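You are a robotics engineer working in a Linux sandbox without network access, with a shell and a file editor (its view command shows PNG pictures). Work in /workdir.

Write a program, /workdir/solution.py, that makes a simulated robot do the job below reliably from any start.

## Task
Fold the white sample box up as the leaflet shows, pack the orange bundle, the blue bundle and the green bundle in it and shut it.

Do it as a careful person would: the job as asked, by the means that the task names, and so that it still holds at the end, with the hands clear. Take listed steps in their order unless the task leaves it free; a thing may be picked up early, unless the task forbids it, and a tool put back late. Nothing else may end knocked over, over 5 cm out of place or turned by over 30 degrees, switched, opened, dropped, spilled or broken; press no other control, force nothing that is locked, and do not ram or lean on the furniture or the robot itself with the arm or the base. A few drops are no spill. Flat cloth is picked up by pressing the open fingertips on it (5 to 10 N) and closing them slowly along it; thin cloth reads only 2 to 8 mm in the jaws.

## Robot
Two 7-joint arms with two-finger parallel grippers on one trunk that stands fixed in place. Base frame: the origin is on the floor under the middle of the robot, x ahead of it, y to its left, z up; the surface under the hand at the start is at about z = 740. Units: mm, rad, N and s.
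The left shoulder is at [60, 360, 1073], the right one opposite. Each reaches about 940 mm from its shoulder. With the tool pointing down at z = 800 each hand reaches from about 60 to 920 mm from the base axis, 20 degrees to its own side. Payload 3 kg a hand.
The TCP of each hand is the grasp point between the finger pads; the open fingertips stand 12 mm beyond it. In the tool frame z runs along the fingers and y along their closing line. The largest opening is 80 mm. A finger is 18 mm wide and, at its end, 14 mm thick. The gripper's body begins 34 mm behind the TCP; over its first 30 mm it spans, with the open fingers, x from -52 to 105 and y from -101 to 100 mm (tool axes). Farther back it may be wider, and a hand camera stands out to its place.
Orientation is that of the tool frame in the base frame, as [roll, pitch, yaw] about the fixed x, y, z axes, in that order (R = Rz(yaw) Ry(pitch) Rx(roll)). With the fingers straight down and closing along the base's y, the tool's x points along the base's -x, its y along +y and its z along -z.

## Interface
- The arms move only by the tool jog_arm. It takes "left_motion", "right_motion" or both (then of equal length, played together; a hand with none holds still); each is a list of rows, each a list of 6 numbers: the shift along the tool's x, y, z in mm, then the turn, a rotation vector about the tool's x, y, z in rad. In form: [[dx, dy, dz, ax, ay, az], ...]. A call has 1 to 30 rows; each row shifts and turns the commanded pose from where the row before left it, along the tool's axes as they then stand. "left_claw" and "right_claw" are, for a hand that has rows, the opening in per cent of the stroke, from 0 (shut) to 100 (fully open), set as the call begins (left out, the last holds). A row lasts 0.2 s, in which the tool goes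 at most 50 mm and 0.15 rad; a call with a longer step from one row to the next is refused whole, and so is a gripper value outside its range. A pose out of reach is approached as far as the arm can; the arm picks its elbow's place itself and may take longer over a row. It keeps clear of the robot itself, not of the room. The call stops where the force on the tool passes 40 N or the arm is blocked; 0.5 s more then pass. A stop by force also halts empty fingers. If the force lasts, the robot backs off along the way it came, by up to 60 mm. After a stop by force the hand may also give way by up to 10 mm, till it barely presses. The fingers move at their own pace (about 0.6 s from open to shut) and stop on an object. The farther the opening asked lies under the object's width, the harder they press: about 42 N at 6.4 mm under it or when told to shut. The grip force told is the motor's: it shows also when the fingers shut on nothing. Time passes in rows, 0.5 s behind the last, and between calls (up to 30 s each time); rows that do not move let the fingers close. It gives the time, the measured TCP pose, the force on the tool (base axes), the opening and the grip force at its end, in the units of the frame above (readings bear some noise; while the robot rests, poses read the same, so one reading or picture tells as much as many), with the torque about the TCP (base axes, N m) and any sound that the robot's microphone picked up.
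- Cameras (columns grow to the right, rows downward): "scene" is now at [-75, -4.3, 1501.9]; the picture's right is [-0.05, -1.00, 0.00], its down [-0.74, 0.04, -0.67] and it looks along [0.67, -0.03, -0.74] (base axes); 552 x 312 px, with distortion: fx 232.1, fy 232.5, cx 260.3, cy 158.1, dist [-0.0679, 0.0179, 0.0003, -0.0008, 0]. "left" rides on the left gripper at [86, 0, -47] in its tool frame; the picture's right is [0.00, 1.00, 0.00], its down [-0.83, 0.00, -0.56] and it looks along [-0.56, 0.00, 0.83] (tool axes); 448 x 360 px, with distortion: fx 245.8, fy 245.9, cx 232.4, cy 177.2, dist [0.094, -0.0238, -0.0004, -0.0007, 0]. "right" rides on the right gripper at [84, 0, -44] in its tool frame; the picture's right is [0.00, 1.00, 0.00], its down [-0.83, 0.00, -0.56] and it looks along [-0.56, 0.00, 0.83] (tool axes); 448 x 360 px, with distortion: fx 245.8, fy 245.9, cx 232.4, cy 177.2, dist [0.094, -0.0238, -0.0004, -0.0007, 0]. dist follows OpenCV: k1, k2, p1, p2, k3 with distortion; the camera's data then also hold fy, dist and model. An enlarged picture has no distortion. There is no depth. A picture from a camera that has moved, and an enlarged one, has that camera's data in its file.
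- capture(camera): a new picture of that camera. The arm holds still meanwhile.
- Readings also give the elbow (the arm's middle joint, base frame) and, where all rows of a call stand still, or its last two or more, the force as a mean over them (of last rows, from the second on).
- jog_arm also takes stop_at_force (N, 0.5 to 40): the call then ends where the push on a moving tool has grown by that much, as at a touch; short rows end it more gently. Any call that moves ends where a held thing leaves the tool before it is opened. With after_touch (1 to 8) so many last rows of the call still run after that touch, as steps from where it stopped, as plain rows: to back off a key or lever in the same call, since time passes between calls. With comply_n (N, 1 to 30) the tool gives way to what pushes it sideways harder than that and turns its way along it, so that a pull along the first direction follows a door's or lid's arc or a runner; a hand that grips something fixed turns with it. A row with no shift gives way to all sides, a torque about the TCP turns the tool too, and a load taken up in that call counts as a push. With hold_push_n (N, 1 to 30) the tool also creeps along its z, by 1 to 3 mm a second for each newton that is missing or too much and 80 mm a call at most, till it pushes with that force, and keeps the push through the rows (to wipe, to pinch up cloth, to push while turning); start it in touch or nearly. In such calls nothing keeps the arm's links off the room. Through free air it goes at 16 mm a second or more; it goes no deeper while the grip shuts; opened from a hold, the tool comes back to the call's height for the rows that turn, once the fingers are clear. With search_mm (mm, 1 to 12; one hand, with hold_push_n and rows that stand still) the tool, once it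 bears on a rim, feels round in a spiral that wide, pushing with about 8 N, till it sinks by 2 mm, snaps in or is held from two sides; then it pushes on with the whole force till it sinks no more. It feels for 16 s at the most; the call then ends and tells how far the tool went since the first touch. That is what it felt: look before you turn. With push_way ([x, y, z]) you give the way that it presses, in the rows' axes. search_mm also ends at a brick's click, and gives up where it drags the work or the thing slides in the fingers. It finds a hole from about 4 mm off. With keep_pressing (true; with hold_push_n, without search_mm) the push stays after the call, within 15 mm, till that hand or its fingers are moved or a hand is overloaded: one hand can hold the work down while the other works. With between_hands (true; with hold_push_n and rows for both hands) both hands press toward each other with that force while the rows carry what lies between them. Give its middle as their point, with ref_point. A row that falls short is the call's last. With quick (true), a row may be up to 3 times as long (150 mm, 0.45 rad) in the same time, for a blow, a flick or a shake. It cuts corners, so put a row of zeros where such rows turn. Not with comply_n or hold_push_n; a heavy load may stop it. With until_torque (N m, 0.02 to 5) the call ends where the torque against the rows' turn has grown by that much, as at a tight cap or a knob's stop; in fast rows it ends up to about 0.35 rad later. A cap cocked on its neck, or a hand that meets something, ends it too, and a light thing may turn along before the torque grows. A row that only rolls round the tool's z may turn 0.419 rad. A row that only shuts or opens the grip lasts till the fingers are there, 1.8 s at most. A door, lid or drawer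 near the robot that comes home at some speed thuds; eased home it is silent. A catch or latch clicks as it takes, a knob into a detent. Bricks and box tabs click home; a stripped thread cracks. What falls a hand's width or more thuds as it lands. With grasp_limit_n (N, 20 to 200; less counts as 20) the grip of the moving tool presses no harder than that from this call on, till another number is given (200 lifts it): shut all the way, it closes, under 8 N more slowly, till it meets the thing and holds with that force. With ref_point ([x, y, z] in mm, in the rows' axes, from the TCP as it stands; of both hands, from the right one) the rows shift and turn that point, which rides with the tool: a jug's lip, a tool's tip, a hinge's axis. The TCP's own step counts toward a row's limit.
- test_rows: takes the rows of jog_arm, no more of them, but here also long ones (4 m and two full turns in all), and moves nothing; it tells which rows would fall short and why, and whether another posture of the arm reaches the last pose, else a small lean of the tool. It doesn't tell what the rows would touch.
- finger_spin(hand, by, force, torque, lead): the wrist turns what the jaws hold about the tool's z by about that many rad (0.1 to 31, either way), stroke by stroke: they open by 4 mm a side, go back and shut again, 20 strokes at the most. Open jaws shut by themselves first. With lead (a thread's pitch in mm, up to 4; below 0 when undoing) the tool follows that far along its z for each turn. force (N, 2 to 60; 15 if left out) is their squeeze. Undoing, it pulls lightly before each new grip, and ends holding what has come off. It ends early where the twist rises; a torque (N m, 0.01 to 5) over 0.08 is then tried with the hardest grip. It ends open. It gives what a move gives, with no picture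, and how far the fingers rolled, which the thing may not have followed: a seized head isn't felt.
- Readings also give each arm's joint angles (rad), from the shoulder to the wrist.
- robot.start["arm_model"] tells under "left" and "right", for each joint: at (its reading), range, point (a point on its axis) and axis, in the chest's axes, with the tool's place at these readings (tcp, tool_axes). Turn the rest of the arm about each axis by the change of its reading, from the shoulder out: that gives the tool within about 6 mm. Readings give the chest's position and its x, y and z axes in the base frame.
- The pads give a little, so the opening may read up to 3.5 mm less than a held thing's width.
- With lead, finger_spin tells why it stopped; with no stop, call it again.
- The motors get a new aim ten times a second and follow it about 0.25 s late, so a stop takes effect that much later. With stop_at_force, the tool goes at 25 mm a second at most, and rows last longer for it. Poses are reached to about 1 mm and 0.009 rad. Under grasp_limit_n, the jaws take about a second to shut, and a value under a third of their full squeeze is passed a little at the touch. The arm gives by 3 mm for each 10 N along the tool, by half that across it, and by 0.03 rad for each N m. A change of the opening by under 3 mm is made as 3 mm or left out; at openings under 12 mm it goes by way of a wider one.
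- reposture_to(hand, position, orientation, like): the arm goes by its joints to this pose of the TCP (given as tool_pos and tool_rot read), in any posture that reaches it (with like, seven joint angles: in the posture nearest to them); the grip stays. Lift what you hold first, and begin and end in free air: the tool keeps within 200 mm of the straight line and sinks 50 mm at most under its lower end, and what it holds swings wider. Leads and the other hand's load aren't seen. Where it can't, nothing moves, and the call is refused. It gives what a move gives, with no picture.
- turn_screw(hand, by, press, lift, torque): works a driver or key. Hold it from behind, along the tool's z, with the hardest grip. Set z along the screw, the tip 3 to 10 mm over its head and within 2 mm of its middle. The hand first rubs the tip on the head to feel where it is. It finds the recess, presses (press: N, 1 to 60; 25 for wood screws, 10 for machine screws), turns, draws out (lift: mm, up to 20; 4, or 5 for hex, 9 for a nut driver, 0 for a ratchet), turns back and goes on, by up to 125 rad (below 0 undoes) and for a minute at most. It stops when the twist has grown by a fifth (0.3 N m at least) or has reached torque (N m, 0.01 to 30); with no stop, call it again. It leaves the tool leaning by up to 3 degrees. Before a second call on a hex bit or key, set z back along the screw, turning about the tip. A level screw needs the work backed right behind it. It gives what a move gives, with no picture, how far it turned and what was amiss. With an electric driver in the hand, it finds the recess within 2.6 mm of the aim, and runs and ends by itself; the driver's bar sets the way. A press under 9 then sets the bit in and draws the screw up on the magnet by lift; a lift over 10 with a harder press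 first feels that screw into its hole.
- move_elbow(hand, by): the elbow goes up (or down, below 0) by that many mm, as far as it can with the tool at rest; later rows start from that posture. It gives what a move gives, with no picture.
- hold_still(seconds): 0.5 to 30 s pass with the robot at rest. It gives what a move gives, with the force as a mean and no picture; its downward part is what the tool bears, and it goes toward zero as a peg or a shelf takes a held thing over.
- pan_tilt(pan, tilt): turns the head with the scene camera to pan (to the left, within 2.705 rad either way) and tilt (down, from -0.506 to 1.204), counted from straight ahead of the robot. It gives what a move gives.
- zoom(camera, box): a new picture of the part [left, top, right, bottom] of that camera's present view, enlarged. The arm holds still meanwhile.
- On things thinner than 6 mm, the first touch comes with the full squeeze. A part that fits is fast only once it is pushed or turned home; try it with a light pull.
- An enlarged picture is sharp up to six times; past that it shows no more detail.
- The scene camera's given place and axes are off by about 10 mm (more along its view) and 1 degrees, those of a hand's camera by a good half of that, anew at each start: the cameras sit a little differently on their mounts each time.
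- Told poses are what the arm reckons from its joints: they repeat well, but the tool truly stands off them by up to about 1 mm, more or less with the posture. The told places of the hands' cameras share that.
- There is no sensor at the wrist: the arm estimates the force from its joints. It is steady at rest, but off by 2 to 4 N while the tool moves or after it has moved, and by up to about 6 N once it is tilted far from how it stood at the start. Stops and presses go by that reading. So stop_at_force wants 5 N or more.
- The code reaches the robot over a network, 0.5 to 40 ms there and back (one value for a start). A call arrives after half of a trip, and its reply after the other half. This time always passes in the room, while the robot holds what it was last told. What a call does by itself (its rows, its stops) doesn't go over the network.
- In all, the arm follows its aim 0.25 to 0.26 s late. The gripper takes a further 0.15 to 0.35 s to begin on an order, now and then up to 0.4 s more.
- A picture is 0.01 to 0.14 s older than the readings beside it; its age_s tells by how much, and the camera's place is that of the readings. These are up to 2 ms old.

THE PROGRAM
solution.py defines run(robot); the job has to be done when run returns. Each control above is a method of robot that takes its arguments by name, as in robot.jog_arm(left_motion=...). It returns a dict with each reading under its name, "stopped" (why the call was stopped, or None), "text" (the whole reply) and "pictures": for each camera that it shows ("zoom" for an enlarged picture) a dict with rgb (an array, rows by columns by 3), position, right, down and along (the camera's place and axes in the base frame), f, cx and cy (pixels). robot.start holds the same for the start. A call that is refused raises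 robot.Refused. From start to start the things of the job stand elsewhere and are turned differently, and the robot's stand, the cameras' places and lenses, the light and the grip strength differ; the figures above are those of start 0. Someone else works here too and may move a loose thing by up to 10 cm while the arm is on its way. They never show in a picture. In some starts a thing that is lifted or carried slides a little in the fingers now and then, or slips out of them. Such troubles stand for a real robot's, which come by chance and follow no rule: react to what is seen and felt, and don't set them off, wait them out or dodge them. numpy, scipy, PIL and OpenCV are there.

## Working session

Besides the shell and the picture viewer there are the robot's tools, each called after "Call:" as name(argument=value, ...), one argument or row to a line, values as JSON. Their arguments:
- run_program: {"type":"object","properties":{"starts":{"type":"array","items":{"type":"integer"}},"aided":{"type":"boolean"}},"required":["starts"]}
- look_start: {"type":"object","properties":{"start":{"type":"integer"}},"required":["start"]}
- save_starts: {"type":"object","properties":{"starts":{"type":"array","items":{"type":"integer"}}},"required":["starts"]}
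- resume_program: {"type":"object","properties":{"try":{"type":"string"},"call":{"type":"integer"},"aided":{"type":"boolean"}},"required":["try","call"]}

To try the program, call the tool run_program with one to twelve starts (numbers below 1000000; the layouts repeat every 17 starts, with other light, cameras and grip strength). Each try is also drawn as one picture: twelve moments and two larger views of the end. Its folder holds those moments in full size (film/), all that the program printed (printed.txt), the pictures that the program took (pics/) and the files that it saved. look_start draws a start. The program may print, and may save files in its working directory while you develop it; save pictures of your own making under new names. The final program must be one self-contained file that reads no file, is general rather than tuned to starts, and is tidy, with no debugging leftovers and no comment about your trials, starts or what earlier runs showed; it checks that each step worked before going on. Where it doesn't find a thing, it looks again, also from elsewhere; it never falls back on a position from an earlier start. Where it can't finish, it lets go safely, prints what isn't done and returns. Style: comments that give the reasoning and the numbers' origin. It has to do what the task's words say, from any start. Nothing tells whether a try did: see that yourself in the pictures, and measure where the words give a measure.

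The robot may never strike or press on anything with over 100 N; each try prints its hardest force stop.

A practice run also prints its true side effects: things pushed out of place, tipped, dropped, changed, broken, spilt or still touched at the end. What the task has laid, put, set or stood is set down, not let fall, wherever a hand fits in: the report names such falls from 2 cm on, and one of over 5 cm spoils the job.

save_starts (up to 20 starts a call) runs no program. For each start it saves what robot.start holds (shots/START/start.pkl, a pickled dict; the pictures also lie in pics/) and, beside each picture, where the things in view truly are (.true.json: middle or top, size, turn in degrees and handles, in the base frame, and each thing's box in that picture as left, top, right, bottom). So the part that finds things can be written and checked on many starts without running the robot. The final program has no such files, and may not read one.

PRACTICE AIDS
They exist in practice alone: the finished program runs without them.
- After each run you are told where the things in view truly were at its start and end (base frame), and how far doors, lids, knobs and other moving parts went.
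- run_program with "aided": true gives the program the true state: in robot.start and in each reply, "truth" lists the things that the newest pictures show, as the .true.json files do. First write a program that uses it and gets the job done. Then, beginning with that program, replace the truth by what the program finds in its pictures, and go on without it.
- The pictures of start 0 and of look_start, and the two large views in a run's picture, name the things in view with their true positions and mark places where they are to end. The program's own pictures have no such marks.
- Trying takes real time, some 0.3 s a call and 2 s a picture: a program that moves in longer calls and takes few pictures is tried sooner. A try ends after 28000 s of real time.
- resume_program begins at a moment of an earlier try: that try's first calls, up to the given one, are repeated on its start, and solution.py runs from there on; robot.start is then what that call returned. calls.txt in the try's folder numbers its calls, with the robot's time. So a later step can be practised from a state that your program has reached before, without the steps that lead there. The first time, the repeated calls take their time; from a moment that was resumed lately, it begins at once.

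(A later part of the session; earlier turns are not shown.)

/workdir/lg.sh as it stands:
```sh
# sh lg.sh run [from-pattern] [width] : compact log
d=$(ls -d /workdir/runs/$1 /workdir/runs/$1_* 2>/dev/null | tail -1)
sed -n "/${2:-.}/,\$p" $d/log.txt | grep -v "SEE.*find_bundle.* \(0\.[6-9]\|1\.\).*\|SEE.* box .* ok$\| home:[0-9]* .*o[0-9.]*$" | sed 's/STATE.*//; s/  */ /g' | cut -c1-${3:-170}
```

View /workdir/runs/054_start7/film.png

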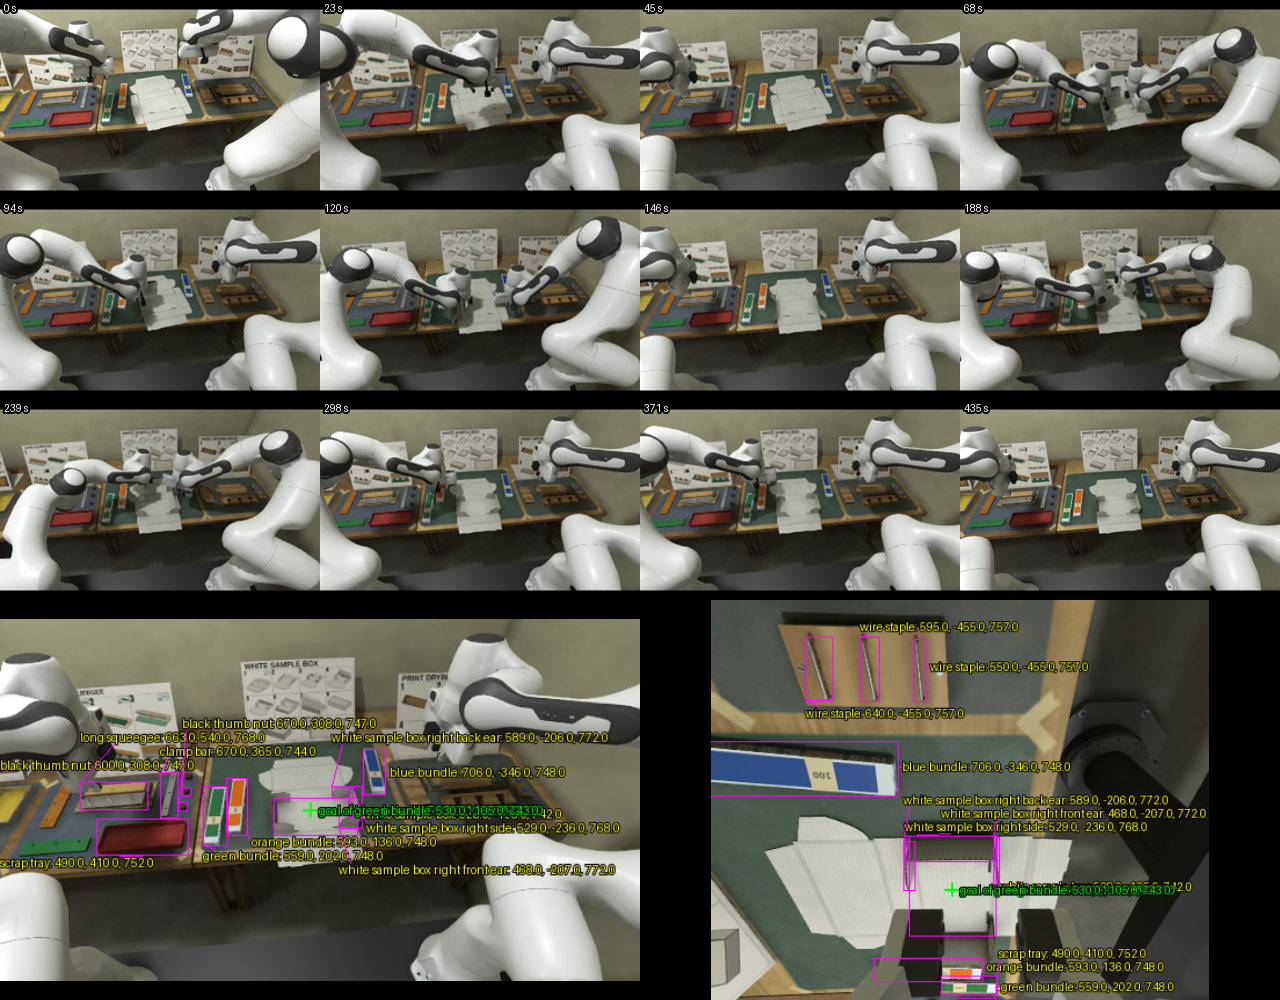

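```bash
cd /workdir && sh lg.sh 054_start10 "STAGE shut" 170 | head -90
```

```text
STAGE shut call 345 
#347 t541 raise_lid:1386 l F[-1 1 -2] d[ 0.5 -0.6 1.8] o79.6 r F[-1 1 -4] d[1.2 0.8 1.1] o31.7
#348 t543 hold_down:925 r F[-2 0 4] d[1.6 1.1 2.3] o31.7
#349 t545 hold_down:927 r F[-4 -3 20] d[2.2 1. 2.5] o31.7 FW=90.3
#351 t546 raise_lid:1390 l F[0 1 0] d[ 0.5 -0.8 1.4] o79.6
#352 t548 raise_lid:1391 l F[-1 1 2] d[ 0.1 -0.3 3.3] o2.9 TK=89.3
#353 t555 raise_lid:1392 l F[-2 2 3] d[-0.5 -0.1 2.3] o2.9 gr=(533,26,783,-89,0) TK=45.3 LID=10.6 RB=89.4 BW=85.5
#354 t556 raise_lid:1392 l F[0 2 4] d[-0.7 -0.1 2.5] o2.9 TK=44.3 LID=15.7 RB=90.0
#355 t557 raise_lid:1393 r F[ 0 1 -5] d[-0.9 -0.5 -8.4] o31.7 FW=89.5
#356 t561 raise_lid:1394 r F[ 0 0 -1] d[-0.1 0.6 0.4] o61.6 LB=89.9 BW=90.4
#357 t564 raise_lid:1395 l F[-3 0 0] d[-0.3 -0.7 1.4] o2.9 box=(529,26,1,0) or=(532,25,751,-89,0) gr=(533,26,783,-88,0) TK=37.2 LID=55.2 LB=89.4 BW=85.6
#358 t567 tuck_in:1414 r F[4 0 6] d[0.2 1.8 1.3] o61.6 RB=89.4
#359 t567 tuck_in:1414 r F[4 3 6] d[0.4 1.3 1.2] o61.6
#360 t568 tuck_in:1415 r F[ 6 3 17] d[3.3 0. 5.1] o64.1 or=(533,25,751,-89,0) bl=(537,26,767,91,0) gr=(534,26,783,-89,0) LID=55.8 BW=86.7 TK=34.3
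#361 t571 tuck_in:1416 l F[ 0 0 -4] d[-3.8 0. -0.8] o36.0 bl=(536,26,767,91,0) gr=(533,26,783,-89,0) BW=90.5 RB=90.0 TK=38.7
#362 t573 tuck_in:1417 l F[-2 0 -3] d[ 4.8 -1. -0.1] o36.0 or=(532,25,751,-89,0) LID=56.3 LB=90.0
#363 t576 tuck_in:1418 l F[-1 1 -2] d[-0.5 0.8 0.5] o0.0 box=(528,26,1,0)
#364 t579 tuck_in:1420 l F[-7 0 2] d[-1.8 0.2 1.5] o0.0 box=(528,25,0,0) or=(531,25,751,-90,0) bl=(535,25,767,90,0) gr=(532,25,783,-90,0) TK=92.2 LID=63.1 BW=85.6 RB=89.4
#365 t580 tuck_in:1422 l F[-7 2 3] d[-1.3 0.4 1.4] o0.0 r F[8 0 2] d[ 1.4 -1.8 -0.5] o62.6 box=(527,25,0,0) TK=93.4 LID=68.3
#366 t581 tuck_in:1422 l F[-5 2 2] d[-1.4 0.4 0.7] o0.0 r F[ 4 -2 0] d[ 1. -1.8 -0.7] o62.3 box=(527,25,-1,0) LID=72.3
#367 t582 tuck_in:1422 l F[-5 2 9] d[-1.2 0.1 3.7] o0.0 r F[ 6 -1 5] d[ 2.1 -1.7 1.1] o61.6 or=(531,25,751,-91,0)
#368 t583 tuck_in:1422 l F[-5 1 5] d[-1.3 -0.9 3.9] o0.0 r F[7 0 9] d[ 2.9 -1.2 3.4] o61.6 TK=94.4 LID=71.5 BW=86.2
#369 t584 tuck_in:1423 r F[10 0 17] d[ 3.9 -1.4 8.4] o62.3 TK=96.6 LID=69.5 BW=87.9 IW=96.8
#370 t586 tuck_in:1424 l F[ 0 0 -3] d[0.3 1.2 0.6] o0.0 LID=68.6 BW=88.7 TK=97.2 LB=89.5
#371 t587 tuck_in:1425 r F[ 9 -2 31] d[ 6. -1.4 15.6] o62.6 BW=89.2 WT=83.4 IW=95.8
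#372 t590 tuck_in:1426 hold_still LID=68.0 WT=85.4 IW=93.8
#373 t592 tuck_in:1427 r F[ 0 1 -2] d[ 0.2 -2.2 -1.6] o61.6 box=(522,25,-2,0) or=(526,25,751,-92,0) bl=(530,25,767,88,0) gr=(527,25,783,-92,0) TK=56.8 LID=38.0 LB=87.1
#374 t593 tuck_in:1427 r F[ 0 -1 -2] d[ 0.2 0.3 -0.4] o61.6
#375 t594 press_lid:1434 l F[ 0 -1 0] d[ 0.3 -0.8 0.7] o0.0 BW=48.5
#376 t596 press_lid:1436 l F[-1 0 -1] d[0.6 0.1 0.6] o0.0
#377 t605 press_lid:1437 hold_still
#378 t606 press_lid:1438 l F[-1 1 -1] d[ 0.7 0.1 -0. ] o0.0
#379 t607 press_lid:1439 l F[ 0 1 -1] d[-0.9 -0.4 0.8] o0.0
 SEE shut:1488 fit_folds LID 77.0(38.0) 0.13
 SEE measure:850 fit_folds BW 30.0(48.5) LID 57.0(38.0) TK 50.0(56.8) LW 96.0(97.2) 0.58
 SEE measure:850 fit_folds BW 30.0(48.5) LID 57.0(38.0) TK 50.0(56.8) LW 96.0(97.2) 0.56
#386 t622 raise_lid:1386 l F[-2 0 -2] d[ 0.3 -0. 1.1] o79.6 r F[-1 1 -4] d[0.9 0.6 1. ] o31.7 RB=87.2
#387 t624 hold_down:925 r F[-1 1 0] d[1.2 1.1 2.1] o31.7
#388 t626 hold_down:927 r F[-1 -3 20] d[1.3 1.2 1.9] o31.7
 SEE confirm_box box [531.8 24.6 -2.5] 0.22 err [ 9.3 -0.9 -0.5] BAD
PRINT While trying to shut the lid: the box has been moved
#390 t627 let_go:635 l F[-1 0 -2] d[ 0. -0.1 0. ] o79.6 box=(523,25,-2,0)
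#391 t629 let_go:636 l F[-1 2 -2] d[ 0.2 0. -0.2] o79.6
#392 t630 let_go:637 l F[-1 0 -3] d[ 0.6 -0.4 0.5] o79.6
#393 t631 let_go:635 r F[-1 0 18] d[0.6 0.4 0.1] o45.4 box=(522,24,-2,0) gr=(527,25,783,-91,0)
#394 t633 let_go:636 r F[ 1 0 -4] d[-1. -0.9 -8. ] o47.5
#395 t635 let_go:637 r F[ 0 1 -4] d[ 0.4 -0.3 1. ] o47.5
 SEE shut:1488 fit_folds LID 77.0(38.0) 0.13
 SEE measure:850 fit_folds BW 30.0(48.5) LID 57.0(38.0) TK 50.0(56.8) LW 96.0(97.2) 0.62
 SEE measure:850 fit_folds BW 30.0(48.5) LID 57.0(38.0) TK 50.0(56.8) LW 96.0(97.2) 0.60
#401 t651 raise_lid:1386 l F[-1 -1 -2] d[-0.9 0. -0.2] o79.6 r F[-1 0 -3] d[-1.6 -0.4 -0.9] o31.7
#402 t653 hold_down:925 r F[-2 0 4] d[-1.3 0. 0.8] o31.7 FW=90.0
#403 t654 hold_down:927 r F[-2 -3 20] d[-0.9 0. 0.7] o31.7
 SEE confirm_box box [532.3 23.5 -2. ] 0.22 err [ 9.8 -1. 0. ] BAD
PRINT While trying to shut the lid: the box has been moved
#405 t656 let_go:635 l F[ 0 -2 -2] d[0. 0. 0.] o79.6
#406 t657 let_go:636 l F[-2 1 -1] d[ 0.2 -0.1 0.7] o79.6
#407 t658 let_go:637 l F[-1 -2 -2] d[0.2 0.3 0. ] o79.6
#408 t660 let_go:635 r F[-1 0 19] d[-0.1 0.6 0.2] o45.7 box=(522,23,-1,0) or=(526,24,751,-92,0) bl=(530,24,767,88,0) gr=(527,24,783,-91,0)
#409 t661 let_go:636 r F[ 1 1 -5] d[ 0. -0.6 -7.7] o47.5 FW=89.5
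#410 t662 let_go:637 r F[-1 0 -5] d[-0.2 0.3 -0.6] o47.5
 SEE shut:1488 fit_folds LID 77.0(38.0) 0.15
 SEE measure:850 fit_folds BW 33.0(48.5) LID 54.0(38.0) TK 50.0(56.8) LW 96.0(97.2) 0.63
 SEE measure:850 fit_folds BW 33.0(48.5) LID 54.0(38.0) TK 50.0(56.8) LW 96.0(97.2) 0.62
PRINT Stopped: could not shut the lid. Not done: shut the lid.
```

View /workdir/runs/054_start10/film.png

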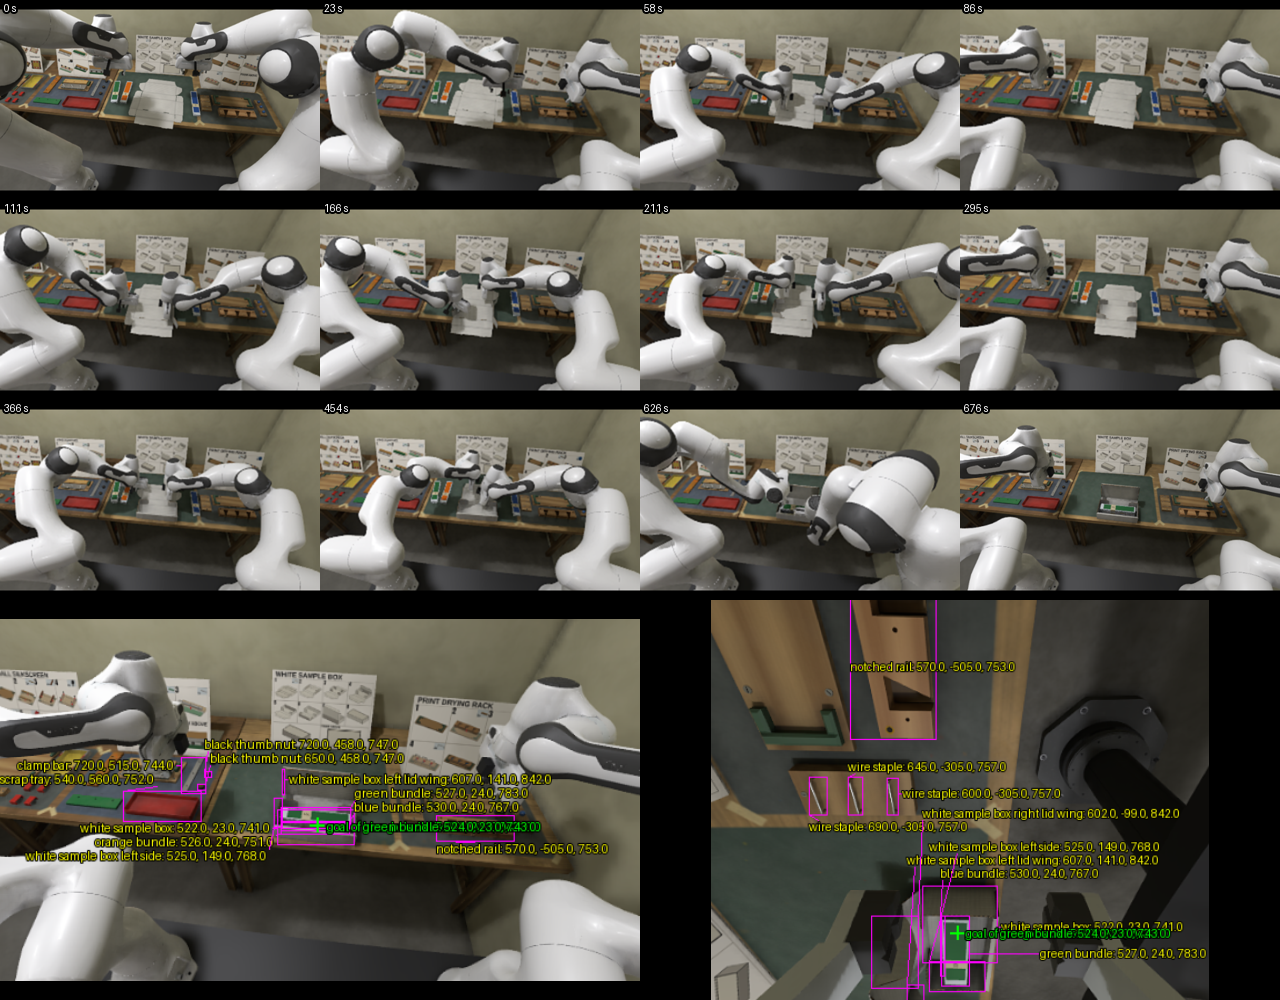

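```bash
cd /workdir && for r in 054_start9 054_start11 050_start6 050_start8 046_start1 046_start13 050_start21; do echo == $r; grep "tuck_in\|raise_lid" runs/$r/log.txt | grep -v SEE | tail -17 | head -15 | sed 's/  */ /g; s/ \(or\|bl\|gr\)=([^)]*)//g; s/ [LR][BF]=[0-9.]*//g; s/ t[0-9]* [a-z_]*:[0-9]*//' | cut -c1-150 | sed -n '1p;4,5p;8,13p'; done
```

```text
== 054_start9
#378 r F[-2 -1 5] d[-0.8 1.2 1.4] o2.7 TK=36.8 LID=54.9 BW=86.2
#381 l F[ 6 1 12] d[3.1 1.3 5.4] o63.2 BW=86.6 TK=34.2
#382 r F[ 1 -2 1] d[-4.3 0. -1.9] o35.9 LID=55.4 BW=90.5 TK=38.8
#385 r F[-5 -1 3] d[-1.2 0.8 0.3] o0.0 TK=94.9 LID=62.4 BW=86.3
#386 l F[ 6 1 -2] d[ 1.5 1.4 -0.3] o62.4 r F[-4 -1 4] d[-1.1 0.7 0.3] o0.0 TK=96.6 LID=66.8
#387 l F[5 2 0] d[ 1.4 1.5 -0.2] o62.0 r F[-4 0 2] d[-1.2 0.6 -0.1] o0.0 box=(527,-12,1,0) LID=71.1
#388 l F[ 6 3 -1] d[ 1.2 1.3 -0.4] o62.0 r F[-3 0 4] d[-0.9 0.6 0.3] o0.0 TK=95.6 LID=74.0
#389 l F[ 4 3 -1] d[ 0.8 1. -0.1] o62.0 r F[-2 0 4] d[-0.1 0.2 0.1] o0.0 box=(526,-12,1,0) TK=95.1 LID=76.9
#390 l F[6 1 6] d[2. 1. 3.4] o61.2 TK=96.0 BW=87.0
== 054_start11
#398 l F[-1 1 0] d[-0.3 0.7 -1. ] o61.6 BW=90.5
#401 l F[ 5 1 14] d[2.5 0.7 6.1] o63.2 BW=89.3 TK=35.3
#402 r F[-1 1 3] d[-5. -0.7 -1.8] o36.0 LID=54.7 BW=90.5 TK=39.3
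#405 r F[-7 0 2] d[-1.2 0.2 0.6] o0.0 box=(538,-40,-1,0) TK=96.8 LID=61.1 BW=87.0
#406 l F[6 1 0] d[2.2 1.7 0.6] o62.4 r F[-6 -2 2] d[-0.9 0.4 1. ] o0.0 LID=66.4 BW=86.5
#407 l F[5 0 1] d[1.9 1.6 0.6] o62.4 r F[-5 -1 3] d[-1.1 0. 0.2] o0.0 TK=96.2 LID=70.9
#408 l F[4 0 1] d[2.1 1.4 0.5] o62.4 r F[-4 1 3] d[-0.6 0.1 0.2] o0.0 TK=95.7 LID=74.1
#409 l F[4 1 1] d[1.6 1.8 0.4] o62.0 r F[-3 0 2] d[ 0.4 -0.2 0.6] o0.0 box=(537,-40,-1,0) TK=95.1 LID=76.7 BW=86.0
#410 l F[5 0 7] d[2.7 1.4 4. ] o61.6 box=(537,-40,0,0) TK=95.6 BW=86.6
== 050_start6
#399 r F[ 6 0 19] d[ 2.4 -0.9 5.4] o3.6 box=(524,-51,-3,0) RW=96.0 TK=52.7 LID=56.9 BW=76.7 LW=94.7
#402 r F[ 2 0 -1] d[-7.5 -0.5 2.8] o36.3 LID=59.6 BW=82.5 RW=93.4 TK=39.2 LW=93.4 LS=91.0
#403 r F[2 0 0] d[ 7.3 -1.1 -2.3] o36.3
#406 l F[ 2 -1 -2] d[1.2 1.4 0.8] o62.0 r F[-3 2 4] d[-0.5 -0.2 1.1] o0.0 box=(528,-51,-1,0) LID=69.0 BW=84.7
#407 l F[ 3 0 -1] d[1.1 1.2 0.9] o62.0 r F[-4 0 4] d[-0.5 -0.2 0.4] o0.0 box=(529,-51,-1,0) LID=72.6 BW=85.3
#408 l F[2 0 0] d[1. 1.1 0.5] o62.0 r F[-3 -2 3] d[-0.8 -0. 0.7] o0.0 box=(529,-50,0,0) TK=95.0 LID=75.1 BW=85.8
#409 l F[3 0 0] d[0.4 0.3 0.2] o61.7 r F[-1 -1 3] d[ 0.3 -0.3 0.6] o0.0 LID=77.4
#410 l F[3 1 5] d[1.7 0.6 3.4] o61.5 LID=77.9
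#411 r F[-1 0 -1] d[ 0. 0. -0.4] o0.0 LID=78.8 BW=86.3
== 050_start8
#403 l F[0 0 0] d[-0.7 0.2 1.1] o61.7 box=(534,-41,-1,0) BW=90.5
#406 l F[ 8 -1 12] d[2.8 0.7 5.8] o63.2 LID=57.9 BW=84.2 TK=34.6
#407 r F[ 1 0 -1] d[-4.9 -0.3 -1.2] o36.0 LID=56.5 BW=89.6 TK=38.6
#410 r F[-6 -2 2] d[-0.8 0.5 0.7] o0.0 box=(533,-40,0,0) TK=93.8 LID=64.9 BW=83.8
#411 l F[ 5 1 -1] d[1.4 0.6 0.2] o62.0 r F[-4 -2 3] d[-0.5 0.4 1.2] o0.0 box=(534,-40,0,0) TK=96.7 LID=68.7 BW=84.7 LW=96.5
#412 l F[ 6 2 -2] d[0.9 0.9 0.4] o62.3 r F[-4 -1 2] d[-0.6 0.5 0.7] o0.0 TK=96.2 LID=72.1 BW=85.4
#413 l F[ 6 1 -2] d[0.6 1.1 0.4] o62.3 r F[-2 -3 3] d[-0.7 0.6 1.2] o0.0 TK=95.0 LID=74.6
#414 l F[4 1 0] d[0.7 0.5 0.3] o62.0 r F[-1 -2 3] d[0.7 0.5 0.3] o0.0 box=(534,-39,1,0) LID=76.9 BW=86.1 LW=95.9 RW=96.4
#415 l F[ 7 -1 5] d[1.7 0.6 3.3] o61.4 TK=95.7 BW=86.8
== 046_start1
== 046_start13
== 050_start21
#416 l F[-1 -1 -1] d[-0.9 0.3 0.7] o61.4 box=(527,-58,-1,0) TK=44.0 BW=90.5
#419 l F[ 2 0 10] d[0.8 0.6 5.3] o62.4 LID=56.4 TK=35.4
#420 r F[-2 -1 -3] d[0.2 0.5 0.6] o35.8 LID=53.5 BW=89.8 TK=40.8
#423 r F[-5 -2 4] d[-0.8 0.6 0. ] o0.0 box=(528,-57,0,0) TK=95.4 LID=65.3 BW=83.8
#424 l F[ 5 -2 -2] d[0.6 1.3 0.6] o62.1 r F[-3 -1 5] d[-0.9 0.6 -0.1] o0.0 box=(528,-57,1,0) TK=96.1 LID=69.3 BW=84.8 LW=95.8
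#425 l F[ 3 -1 -3] d[0.4 1.6 0.5] o62.1 r F[-3 -2 5] d[-0.5 0.2 0. ] o0.0 box=(529,-57,1,0) LID=72.5 BW=85.4 RW=97.7
#426 l F[ 3 -1 -3] d[ 0.4 1. -0.2] o62.1 r F[-2 0 4] d[-0.3 0.6 0.4] o0.0 box=(529,-56,1,0) TK=95.0 LID=75.0
#427 l F[ 1 -1 -2] d[ 0.1 0.7 -0. ] o61.8 r F[ 0 -2 3] d[0.5 0.3 0.5] o0.0 box=(529,-57,2,0) LID=77.0 BW=86.1
#428 l F[ 4 -2 3] d[1.2 0.2 3.5] o61.4
```

```bash
cd /workdir && cat src/p1.py src/p2.py
```

```text
"""Fold the white sample box, pack the three bundles in it and shut it.

Lengths are in mm, angles in degrees.  The box frame has its origin on the table under the
middle of the box's floor, with u toward the lid, v to the left of that and z up.  A hand is
named by the sign of its side: +1 is the left one, -1 the right one.
"""
import contextlib
import itertools
import re

import cv2
import numpy as np
from scipy.optimize import least_squares
from scipy.spatial.transform import Rotation

X, Y, Z = np.eye(3)
TABLE = 740.0


class Trouble(Exception):
    """A step did not go as it should."""


def vec(*parts):
    return np.array(parts, float)


def sin(angle):
    return np.sin(np.radians(angle))


def cos(angle):
    return np.cos(np.radians(angle))


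def heading(angle):
    return vec(cos(angle), sin(angle))


def turn(axis, angle):
    return Rotation.from_rotvec(np.radians(angle) * np.asarray(axis, float)).as_matrix()


def wrap(angle, period=360):
    return (angle + period / 2) % period - period / 2


def place(pose, points):
    """Points given in the frame of a thing that lies at (x, y, yaw), in the base frame."""
    return np.asarray(points, float) @ turn(Z, pose[2]).T + vec(pose[0], pose[1], TABLE)


# ---------------------------------------------------------------- the box and the bundles

# The die-cut as measured on rectified pictures of the flat blank.  The card is 3 mm thick
# and folds about its middle layer.
HALF = 1.5
FLOOR_U, FLOOR_V = 61.4, 126.3
WALL = 53.1
EAR_U, SIDE_V, WING_V = 58.5, 179.5, 166.8
LID_U, LID_V, TUCK_U, END_U = 114.5, 122.3, 227.5, 272.7
MIDDLE = vec(50, 0, 0)
BUNDLE = vec(222, 44, 16)


def both_sides(outline):
    return outline + [(u, -v) for u, v in outline[::-1]]


# Name: (parent, a point of the crease, its axis such that a positive angle folds up, outline).
PANELS = {
    "floor": (None, None, None, both_sides([(-FLOOR_U, FLOOR_V), (FLOOR_U, FLOOR_V)])),
    "front wall": ("floor", (-FLOOR_U, 0), Y, both_sides([(-114.3, 127.5), (-FLOOR_U, 127.5)])),
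    "wall top": ("front wall", (-114.3, 0), Y, both_sides([(-121.3, 123.6), (-114.3, 123.6)])),
    "inner wall": ("wall top", (-121.3, 0), Y, both_sides(
        [(-172.4, 52.5), (-175.4, 54), (-175.4, 85.5), (-172.4, 87), (-172.4, 120.8),
         (-121.3, 123.6)])),
    "back wall": ("floor", (FLOOR_U, 0), -Y, both_sides([(FLOOR_U, FLOOR_V), (LID_U, FLOOR_V)])),
    "lid": ("back wall", (LID_U, 0), -Y, both_sides([(LID_U, LID_V), (TUCK_U, LID_V)])),
    "tuck": ("lid", (TUCK_U, 0), -Y, both_sides([(TUCK_U, 117.5), (END_U, 105.7)])),
}
for _s in (1, -1):
    PANELS["side", _s] = ("floor", (0, _s * FLOOR_V), _s * X, [
        (u, _s * v) for u, v in ((-EAR_U, FLOOR_V), (EAR_U, FLOOR_V), (EAR_U, SIDE_V), (-EAR_U, SIDE_V))])
    PANELS["wing", _s] = ("lid", (0, _s * LID_V), _s * X, [
        (u, _s * v) for u, v in ((121, LID_V), (221.7, LID_V), (203.5, WING_V), (170.5, WING_V),
                                 (151.5, 157.2), (137.5, 148), (127.5, 138.5), (122.3, 130))])
    for _e in (1, -1):
        PANELS["ear", _s, _e] = (("side", _s), (_e * EAR_U, 0), -_e * Y, [
            (_e * u, _s * v) for u, v in ((EAR_U, 129), (118.3, 129), (118.3, 167.5), (98.3, 177.5), (EAR_U, 177.5))])


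def outline_edges(outline, spacing, z=0):
    """Edge samples along a closed outline, clear of its corners.

    A sample is three points: one on the edge, one 1 mm outward and one 1 mm along it.
    """
    corners = np.array([(*corner, z) for corner in outline], float)
    following = np.roll(corners, -1, 0)
    up = np.sign(np.cross(corners, following)[:, 2].sum()) * Z
    edges = []
    for a, b in zip(corners, following):
        length = np.linalg.norm(b - a)
        along = (b - a) / length
        for distance in np.linspace(0, length, int(length / spacing) + 2)[1:-1]:
            point = a + distance * along
            edges.append([point, point + np.cross(along, up), point + along])
    return np.array(edges)


def flat_map():
    """For each square millimetre of the flat blank, the number of its panel (0 outside)."""
    labels = np.zeros((600, 600), np.uint8)
    for number, panel in enumerate(PANELS.values(), 1):
        cv2.fillPoly(labels, [np.int32(np.round(np.array(panel[3]) + 300))], number)
    return labels


FLAT_MAP = flat_map()
RIMS = {name: outline_edges(panel[3], 5) for name, panel in PANELS.items()}

# The orange frame that is printed on the lid's outside.
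PRINT = outline_edges(both_sides([(138, 106), (204, 106)]), 5, -HALF)
# Seen from outside, these panels end at this u against a steep face that lies in the shade.
BROWS = {"wall top": -114.3, "lid": TUCK_U}


def panel_at(points):
    u, v = np.clip(points[:, :2] + 300.5, 0, 599).astype(int).T
    return FLAT_MAP[v, u]


def panel_frames(folds):
    """For each panel, the (rotation, shift) from the flat blank to the folded box."""
    frames = {"floor": (np.eye(3), HALF * Z)}
    for name, (parent, point, axis, _) in PANELS.items():
        if parent:
            rotation, shift = frames[parent]
            fold, point = turn(axis, folds.get(name, 0)), vec(*point, 0)
            frames[name] = rotation @ fold, shift + rotation @ (point - fold @ point)
    return frames


def corners(folds, name):
    rotation, shift = panel_frames(folds)[name]
    return np.array([(*corner, 0) for corner in PANELS[name][3]]) @ rotation.T + shift


def first_hit(frames, eye, points):
    """How far behind each point its sight line first meets card (below 0: in front of it)."""
    distance = np.linalg.norm(points - eye, axis=1)
    nearest = np.full(len(points), np.inf)
    for number, name in enumerate(PANELS, 1):
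        rotation, shift = frames[name]
        start, ways = (eye - shift) @ rotation, (points - eye) @ rotation / distance[:, None]
        slope = np.copysign(np.maximum(np.abs(ways[:, 2]), 1e-6), ways[:, 2])
        reach = (np.copysign(HALF, start[2]) - start[2]) / slope
        met = (panel_at(start + reach[:, None] * ways) == number) & (reach > 0)
        nearest[met] = np.minimum(nearest, reach)[met]
    return nearest - distance


def box_edges(folds, eye, names=PANELS):
    """The edges where white faces end against something darker, as seen from the eye (box frame)."""
    frames = panel_frames(folds)
    edges, brows = [], []
    for name in names:
        rotation, shift = frames[name]
        sight = (eye - shift) @ rotation - RIMS[name][:, 0]
        shows = np.abs(sight[:, 2]) > 0.15 * np.linalg.norm(sight, axis=1)
        face = RIMS[name] + (HALF * np.sign(sight[:, 2:]) * Z)[:, None]
        brow = (np.abs(face[:, 0, 0] - BROWS.get(name, np.inf)) < 0.1) & (sight[:, 2] < 0)
        face[brow] += HALF * X
        edges.append((face @ rotation.T + shift)[shows])
        brows.append(brow[shows])
    edges, brows = np.concatenate(edges), np.concatenate(brows)
    points, outward = edges[:, 0], edges[:, 1] - edges[:, 0]
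    own, near, far = first_hit(frames, eye, np.vstack([points + d * outward for d in (-2.5, 2.5, 6)])).reshape(3, -1)
    # The foot of a wall is lost in its shadow.
    return edges[(own > -2) & (brows | np.isinf(near) & np.isinf(far)) & (points[:, 2] > 2.5)]


def box_cuts(folds, eye, names=PANELS):
    """The brown lines that face the eye: the raised panels' cut edges and the print (box frame)."""
    frames = panel_frames(folds)
    cuts = []
    for name in names:
        rotation, shift = frames[name]
        rim = RIMS[name]
        outward, sight = rim[:, 1] - rim[:, 0], (eye - shift) @ rotation - rim[:, 0]
        beside = rim[:, 0] + 1.5 * outward
        shows = (np.sum(sight * outward, 1) > 0.45 * np.linalg.norm(sight, axis=1)) & (panel_at(beside) == 0)
        cuts.append((np.stack([rim[:, 0], rim[:, 0] + Z, rim[:, 2], beside], 1) @ rotation.T + shift)[shows])
        if name == "lid" and ((eye - shift) @ rotation)[2] < -0.3 * np.linalg.norm(eye):
            cuts.append(PRINT[:, [0, 1, 2, 0]] @ rotation.T + shift)
    cuts = np.concatenate(cuts)
    return cuts[(cuts[:, 0, 2] > 10) & (first_hit(frames, eye, cuts[:, 3]) > -0.5), :3]


# ---------------------------------------------------------------- pictures

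class View:
    """A picture and its camera.  fix corrects the camera's told place: a small turn (rad)
    and a shift, both in the camera's own axes."""

    def __init__(self, picture, fix=np.zeros(6)):
        self.rgb = np.asarray(picture["rgb"], np.float32)
        # The weakest of the three colours tells white card from wood, mat and print alike.
        self.white = cv2.GaussianBlur(self.rgb.min(2), (0, 0), 0.6)
        self.brown = cv2.GaussianBlur(np.log((self.rgb[..., 0] + 15) / (self.rgb[..., 2] + 15)), (0, 0), 0.7)
        self.told_axes = np.array([picture["right"], picture["down"], picture["along"]], float)
        self.told_eye = np.array(picture["position"], float)
        self.focal = vec(picture["f"], picture.get("fy", picture["f"]))
        self.centre = vec(picture["cx"], picture["cy"])
        self.lens = np.array(picture.get("dist", np.zeros(5)), float)
        self.correct(fix)

    def correct(self, fix):
        self.axes = Rotation.from_rotvec(fix[:3]).as_matrix() @ self.told_axes
        self.eye = self.told_eye + fix[3:] @ self.told_axes

    def eye_in(self, pose):
        return (self.eye - vec(pose[0], pose[1], TABLE)) @ turn(Z, pose[2])

    def project(self, points):
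        ray = (points - self.eye) @ self.axes.T
        depth = np.maximum(ray[..., 2], 1)
        x, y = np.clip(ray[..., 0] / depth, -1.6, 1.6), np.clip(ray[..., 1] / depth, -1.6, 1.6)
        k1, k2, p1, p2, k3 = self.lens
        r2 = x * x + y * y
        radial = 1 + r2 * (k1 + r2 * (k2 + r2 * k3))
        bent = np.stack([x * radial + 2 * p1 * x * y + p2 * (r2 + 2 * x * x),
                         y * radial + 2 * p2 * x * y + p1 * (r2 + 2 * y * y)], -1)
        return bent * self.focal + self.centre

    def shows(self, pixels):
        return np.all((pixels >= 1) & (pixels <= vec(*self.white.shape[::-1]) - 2), -1)

    def sample(self, image, pixels):
        pixels = pixels.astype(np.float32)
        return cv2.remap(image, pixels[..., 0], pixels[..., 1], cv2.INTER_LINEAR,
                         borderMode=cv2.BORDER_REPLICATE)

    def from_above(self, image, xs, ys, z=0):
        """The image laid flat on a level plane, rows along x and columns along y."""
        pixels = self.project(np.stack(np.broadcast_arrays(xs[:, None], ys, TABLE + z), -1))
        return self.sample(image, pixels), self.shows(pixels)

    def peaks(self, edges, window, image, spread, response):
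        """Where, within window px across each edge, the response to the image's profile is
        greatest.  Gives the pixels found, the edges' normals in the picture and the responses."""
        pixels, normals = edge_normals(self.project(edges))
        offsets = np.arange(-window - 0.5, window + 0.6, 0.5)
        along = (normals[:, ::-1] * [-1, 1])[:, None]

        def profile(shift):
            lines = pixels[:, None] + (offsets + shift)[:, None] * normals[:, None]
            return np.mean([self.sample(image, lines + d * along) for d in range(-spread, spread + 1)], 0)

        if not len(edges):
            return pixels, normals, np.zeros(0)
        strength, height = response(profile)
        rows, best = np.arange(len(edges)), strength[:, 1:-1].argmax(1) + 1
        before, peak, after = (strength[rows, best + k] for k in (-1, 0, 1))
        fine = np.clip((after - before) / np.maximum(4 * peak - 2 * before - 2 * after, 1e-4), -1, 1)
        found = pixels + (offsets[best] + 0.5 * fine)[:, None] * normals
        return found, normals, height[rows, best] * self.shows(found)

    def steps(self, edges, window, image=None):
        """Drops from bright to dark.  A true edge loses 45 % of its brightness within 2 px,
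        which counts as 1; grain and creases lose a tenth."""
        def response(profile):
            inside, outside = profile(-1), profile(1)
            return inside - outside, (inside - outside) / (inside + 10) / 0.45

        return self.peaks(edges, window, self.white if image is None else image, 1, response)

    def ridges(self, cuts, window):
        """Brown lines.  A cut edge is a sixth browner than what lies beside it, which counts as 1."""
        def response(profile):
            beside = 2 + 2 * self.focal[0] / np.linalg.norm(cuts[0, 0] - self.eye)
            middle, flanks = profile(0), np.array([profile(-beside), profile(beside)])
            return middle - flanks.mean(0), (middle - flanks.max(0)) * 6

        # Averaged over a whole wave of the corrugation.
        return self.peaks(cuts, window, self.brown, 3, response)


def edge_normals(edges):
    """Points and outward unit normals of edge samples that were brought into a plane."""
    along = edges[:, 2, :2] - edges[:, 0, :2]
    normals = along[:, ::-1] * [1, -1] / (np.linalg.norm(along, axis=1)[:, None] + 1e-9)
    return edges[:, 0, :2], normals * np.sign(np.sum(normals * (edges[:, 1] - edges[:, 0])[:, :2], 1))[:, None]


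# From this response on, a step or a ridge is taken as seen.
CLEAR = 0.35


def search(view, image, edges, centre, reach, yaws, step=4):
    """The poses near centre at which the edges best meet drops in the image, best first."""
    span, margin = int(reach / step), int(np.abs(edges).max() * 2 / step) + 2
    grid = step * np.arange(-span - margin, span + margin + 1)
    top, shown = view.from_above(cv2.GaussianBlur(image, (0, 0), 0.7), centre[0] + grid, centre[1] + grid)
    slope_x, slope_y = np.gradient(cv2.GaussianBlur(np.log(top + 15), (0, 0), 1.1))
    # Clipping makes the score count edges met instead of favouring a few harsh ones.
    drops = [np.clip(-slope_x * cos(a) - slope_y * sin(a), -0.05, 0.1) * shown for a in np.arange(0, 360, 15)]
    results = []
    for yaw in yaws:
        rays = place((*centre[:2], yaw), edges) - view.eye
        points, normals = edge_normals(view.eye + rays * (TABLE - view.eye[2]) / rays[..., 2:])
        cells = np.clip(np.round((points - centre[:2]) / step).astype(int) + margin, 0, 2 * margin)
        ways = np.round(np.degrees(np.arctan2(normals[:, 1], normals[:, 0])) / 15).astype(int) % 24
        score = sum(drops[way][i:i + 2 * span + 1, j:j + 2 * span + 1] for (i, j), way in zip(cells, ways))
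        i, j = np.unravel_index(score.argmax(), score.shape)
        results.append((score[i, j], vec(centre[0] + step * (i - span), centre[1] + step * (j - span), yaw)))
    return [pose for _, pose in sorted(results, key=lambda result: -result[0])]


def fit_pose(view, edges, pose, windows=(5, 3, 2, 2), image=None, cuts=np.zeros((0, 3, 3))):
    """Refine a pose on the picture; also gives the share of edges and cuts that agree."""
    start, points = np.array(pose, float), np.concatenate([edges[:, 0], cuts[:, 0]])
    for window in windows:
        found, normals, height = map(np.concatenate, zip(view.steps(place(pose, edges), window, image),
                                                         view.ridges(place(pose, cuts), window)))
        # Shaded faces give weak steps that are easily mistaken, so strong ones count more.
        weights = (height > CLEAR) * np.clip(height, 0, 1) ** 1.5

        def misses(guess):
            return np.sum((view.project(place(guess, points)) - found) * normals, 1)

        def costs(guess):
            # The slight pull toward the start keeps what the picture doesn't show.
            return np.r_[weights * np.arctan(misses(guess) * 3 / window), 0.03 * (guess - start)]

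        pose = least_squares(costs, pose).x
    return pose, np.mean((height > CLEAR) & (np.abs(misses(pose)) < 0.6 * windows[-1]))


def fit_box(view, folds, pose, windows=(5, 3, 2, 2), unsure=()):
    """Refine the box's pose on all its panels but the unsure ones."""
    eye, names = view.eye_in(pose), [name for name in PANELS if name not in unsure]
    return fit_pose(view, box_edges(folds, eye, names), pose, windows, cuts=box_cuts(folds, eye, names))


def find_box(view, folds, centre, reach, yaws, windows=(5, 3, 2, 2)):
    """The box's pose near centre and the share of its outline that the picture confirms."""
    results = []
    for yaw_group in np.array_split(yaws, 1 + len(yaws) // 16):
        edges = box_edges(folds, view.eye_in((*centre[:2], yaw_group.mean())))
        pose = search(view, view.white, edges[::3], centre, reach, yaw_group)[0]
        results.append(fit_box(view, folds, pose, windows))
    return max(results, key=lambda result: result[1])


def calibrate(shots, pose):
    """Find the flat blank's true pose and every camera's fix from (camera, view) pairs.

    The cameras are told wrong by some 10 mm, but the arms' own poses are good.  A hand
    camera's error turns with the hand while the blank stays, so pictures from several sides
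    tell the two apart; the blank in turn is the target that sets the scene camera right.
    Also gives the share of edges that agree in the worst picture.
    """
    cameras = sorted({camera for camera, _ in shots})
    told_error = vec(0.015, 0.015, 0.015, 8, 8, 8)
    seen_at = [find_box(view, {}, pose, 60, pose[2] + np.arange(-4.0, 4.1, 2))[0] for _, view in shots]
    guess = np.r_[pose, np.zeros(7 * len(cameras))]

    def misses(guess):
        for (camera, view), (points, found, normals) in zip(shots, matches):
            own = guess[3:].reshape(-1, 7)[cameras.index(camera)]
            view.correct(own[:6] * told_error)
            # The last number of a camera is how far, in px, white bleeds past its edge.
            yield np.sum((view.project(place(guess[:3], points)) - found) * normals, 1) + 0.3 * own[6]

    for window in (6, 4, 2, 2):
        matches, counts = [], []
        for (_, view), seen in zip(shots, seen_at):
            edges = box_edges({}, view.eye_in(seen))
            found, normals, height = view.steps(place(seen, edges), window)
            clear = height > CLEAR
            matches.append((edges[clear, 0], found[clear], normals[clear]))
            counts.append(max(50, view.shows(found).sum()))
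        guess = least_squares(lambda guess: np.concatenate([*misses(guess), guess[3:]]), guess,
                              loss="soft_l1" if window == 6 else "cauchy", f_scale=window / 4).x
        agree = min(np.sum(np.abs(miss) < 1.2) / count for miss, count in zip(misses(guess), counts))
        seen_at = [guess[:3]] * len(shots)
    return guess[:3], dict(zip(cameras, guess[3:].reshape(-1, 7)[:, :6] * told_error)), agree


def fit_folds(view, pose, folds, *choices):
    """Measure fold angles by trying them; a choice is (names, angles to try for all of them).

    Gives the folds that fit best and how clearly those panels' edges show there (0 to 1).
    """
    names = [name for group, _ in choices for name in group]
    results = []
    for angles in itertools.product(*(angles for _, angles in choices)):
        tried = {**folds, **{name: angle for (group, _), angle in zip(choices, angles) for name in group}}
        seen = np.r_[view.steps(place(pose, box_edges(tried, view.eye_in(pose), names)), 0)[2],
                     view.ridges(place(pose, box_cuts(tried, view.eye_in(pose), names)), 0)[2]]
        clearness = np.clip(seen, -0.3, 1).sum() / (len(seen) + 4)
        results.append((tried, clearness))
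    return max(results, key=lambda result: result[1])


def rectangle(u0, u1, half_width):
    return both_sides([(u0, half_width), (u1, half_width)])


def inward(edges):
    """The same edges for a shape that is darker than what lies round it."""
    return np.stack([edges[:, 0], 2 * edges[:, 0] - edges[:, 1], edges[:, 2]], 1)


# The top of a bundle, measured on rectified pictures: white, with two coloured fields that
# the paper band parts.
FIELDS = np.concatenate([outline_edges(rectangle(*ends, 18.8), 4, BUNDLE[2])
                         for ends in ((-91, -44.5), (-14.5, 103.5))])
BUNDLE_RIM = outline_edges(rectangle(-111, 111, 22), 4, BUNDLE[2])


def balanced(view, white):
    """The picture's three colours without the camera's cast; white is the card's colour."""
    return cv2.split(cv2.GaussianBlur(view.rgb, (0, 0), 0.7) * np.float32(white.mean() / white) + 8)


def colourfulness(view, colour, white):
    """An image that is bright where the picture has a bundle's colour."""
    red, green, blue = balanced(view, white)
    ratio = {"orange": np.minimum(red / green, green / blue),
             "blue": blue / np.maximum(red, green),
             "green": green / np.maximum(red, blue)}[colour]
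    return 100 * np.clip(ratio, 1, 2) ** 2


def find_bundle(view, colour, white, centre, reach, yaws, lie=(0, 0)):
    """A bundle's pose and the share of edges that agree; lie is the height of its underside's
    middle and its slope."""
    image = colourfulness(view, colour, white)
    fields, rim = (edges @ turn(Y, lie[1]).T + lie[0] * Z for edges in (FIELDS, BUNDLE_RIM))
    results = []
    for pose in search(view, image, fields[::2], centre, reach, yaws, 3)[:4]:
        pose, coloured = fit_pose(view, fields, pose, (4, 2), image)
        pose, bordered = fit_pose(view, np.concatenate([inward(fields), rim]), pose, (2, 1.5))
        results.append((pose, coloured * bordered))
    pose, share = max(results, key=lambda result: result[1])
    return pose, np.sqrt(share)


# The work mat is this deep, and the table's front edge lies this far before it.
MAT_DEPTH, MAT_MARGIN = 460, 32


def find_mat(view, white, centre):
    """The pose of the middle of the mat's front edge and its half width, or None.

    The robot faces its table squarely.  The mat is what lies round centre as far as the
    first strips of bare wood.
    """
    red, green, blue = balanced(view, white)
    orange = cv2.dilate(np.uint8(red > 1.55 * green), np.ones((5, 5), np.uint8))
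    wood = np.float32((red > 1.1 * green) & (red > 1.4 * blue) & (orange == 0))
    outward = np.arange(100.0, 480, 2)

    def first_wood(start, way, half_width):
        across = np.arange(-half_width, half_width, 5.0)[:, None] * np.cross(Z, way)
        share = view.sample(wood, view.project(vec(*start, TABLE) + outward[:, None, None] * way + across)).mean(1)
        onset = np.r_[0, 0, share[4:] - share[:-4], 0, 0] > 0.2
        return outward[onset.argmax()] + 2 if onset.any() else np.nan

    front = centre[0] - first_wood(centre[:2], -X, 300)
    left, right = (first_wood((front + MAT_DEPTH / 2, centre[1]), way, 200) for way in (Y, -Y))
    return None if np.isnan(left + right) else (vec(front, centre[1] + (left - right) / 2, 0), (left + right) / 2)
```

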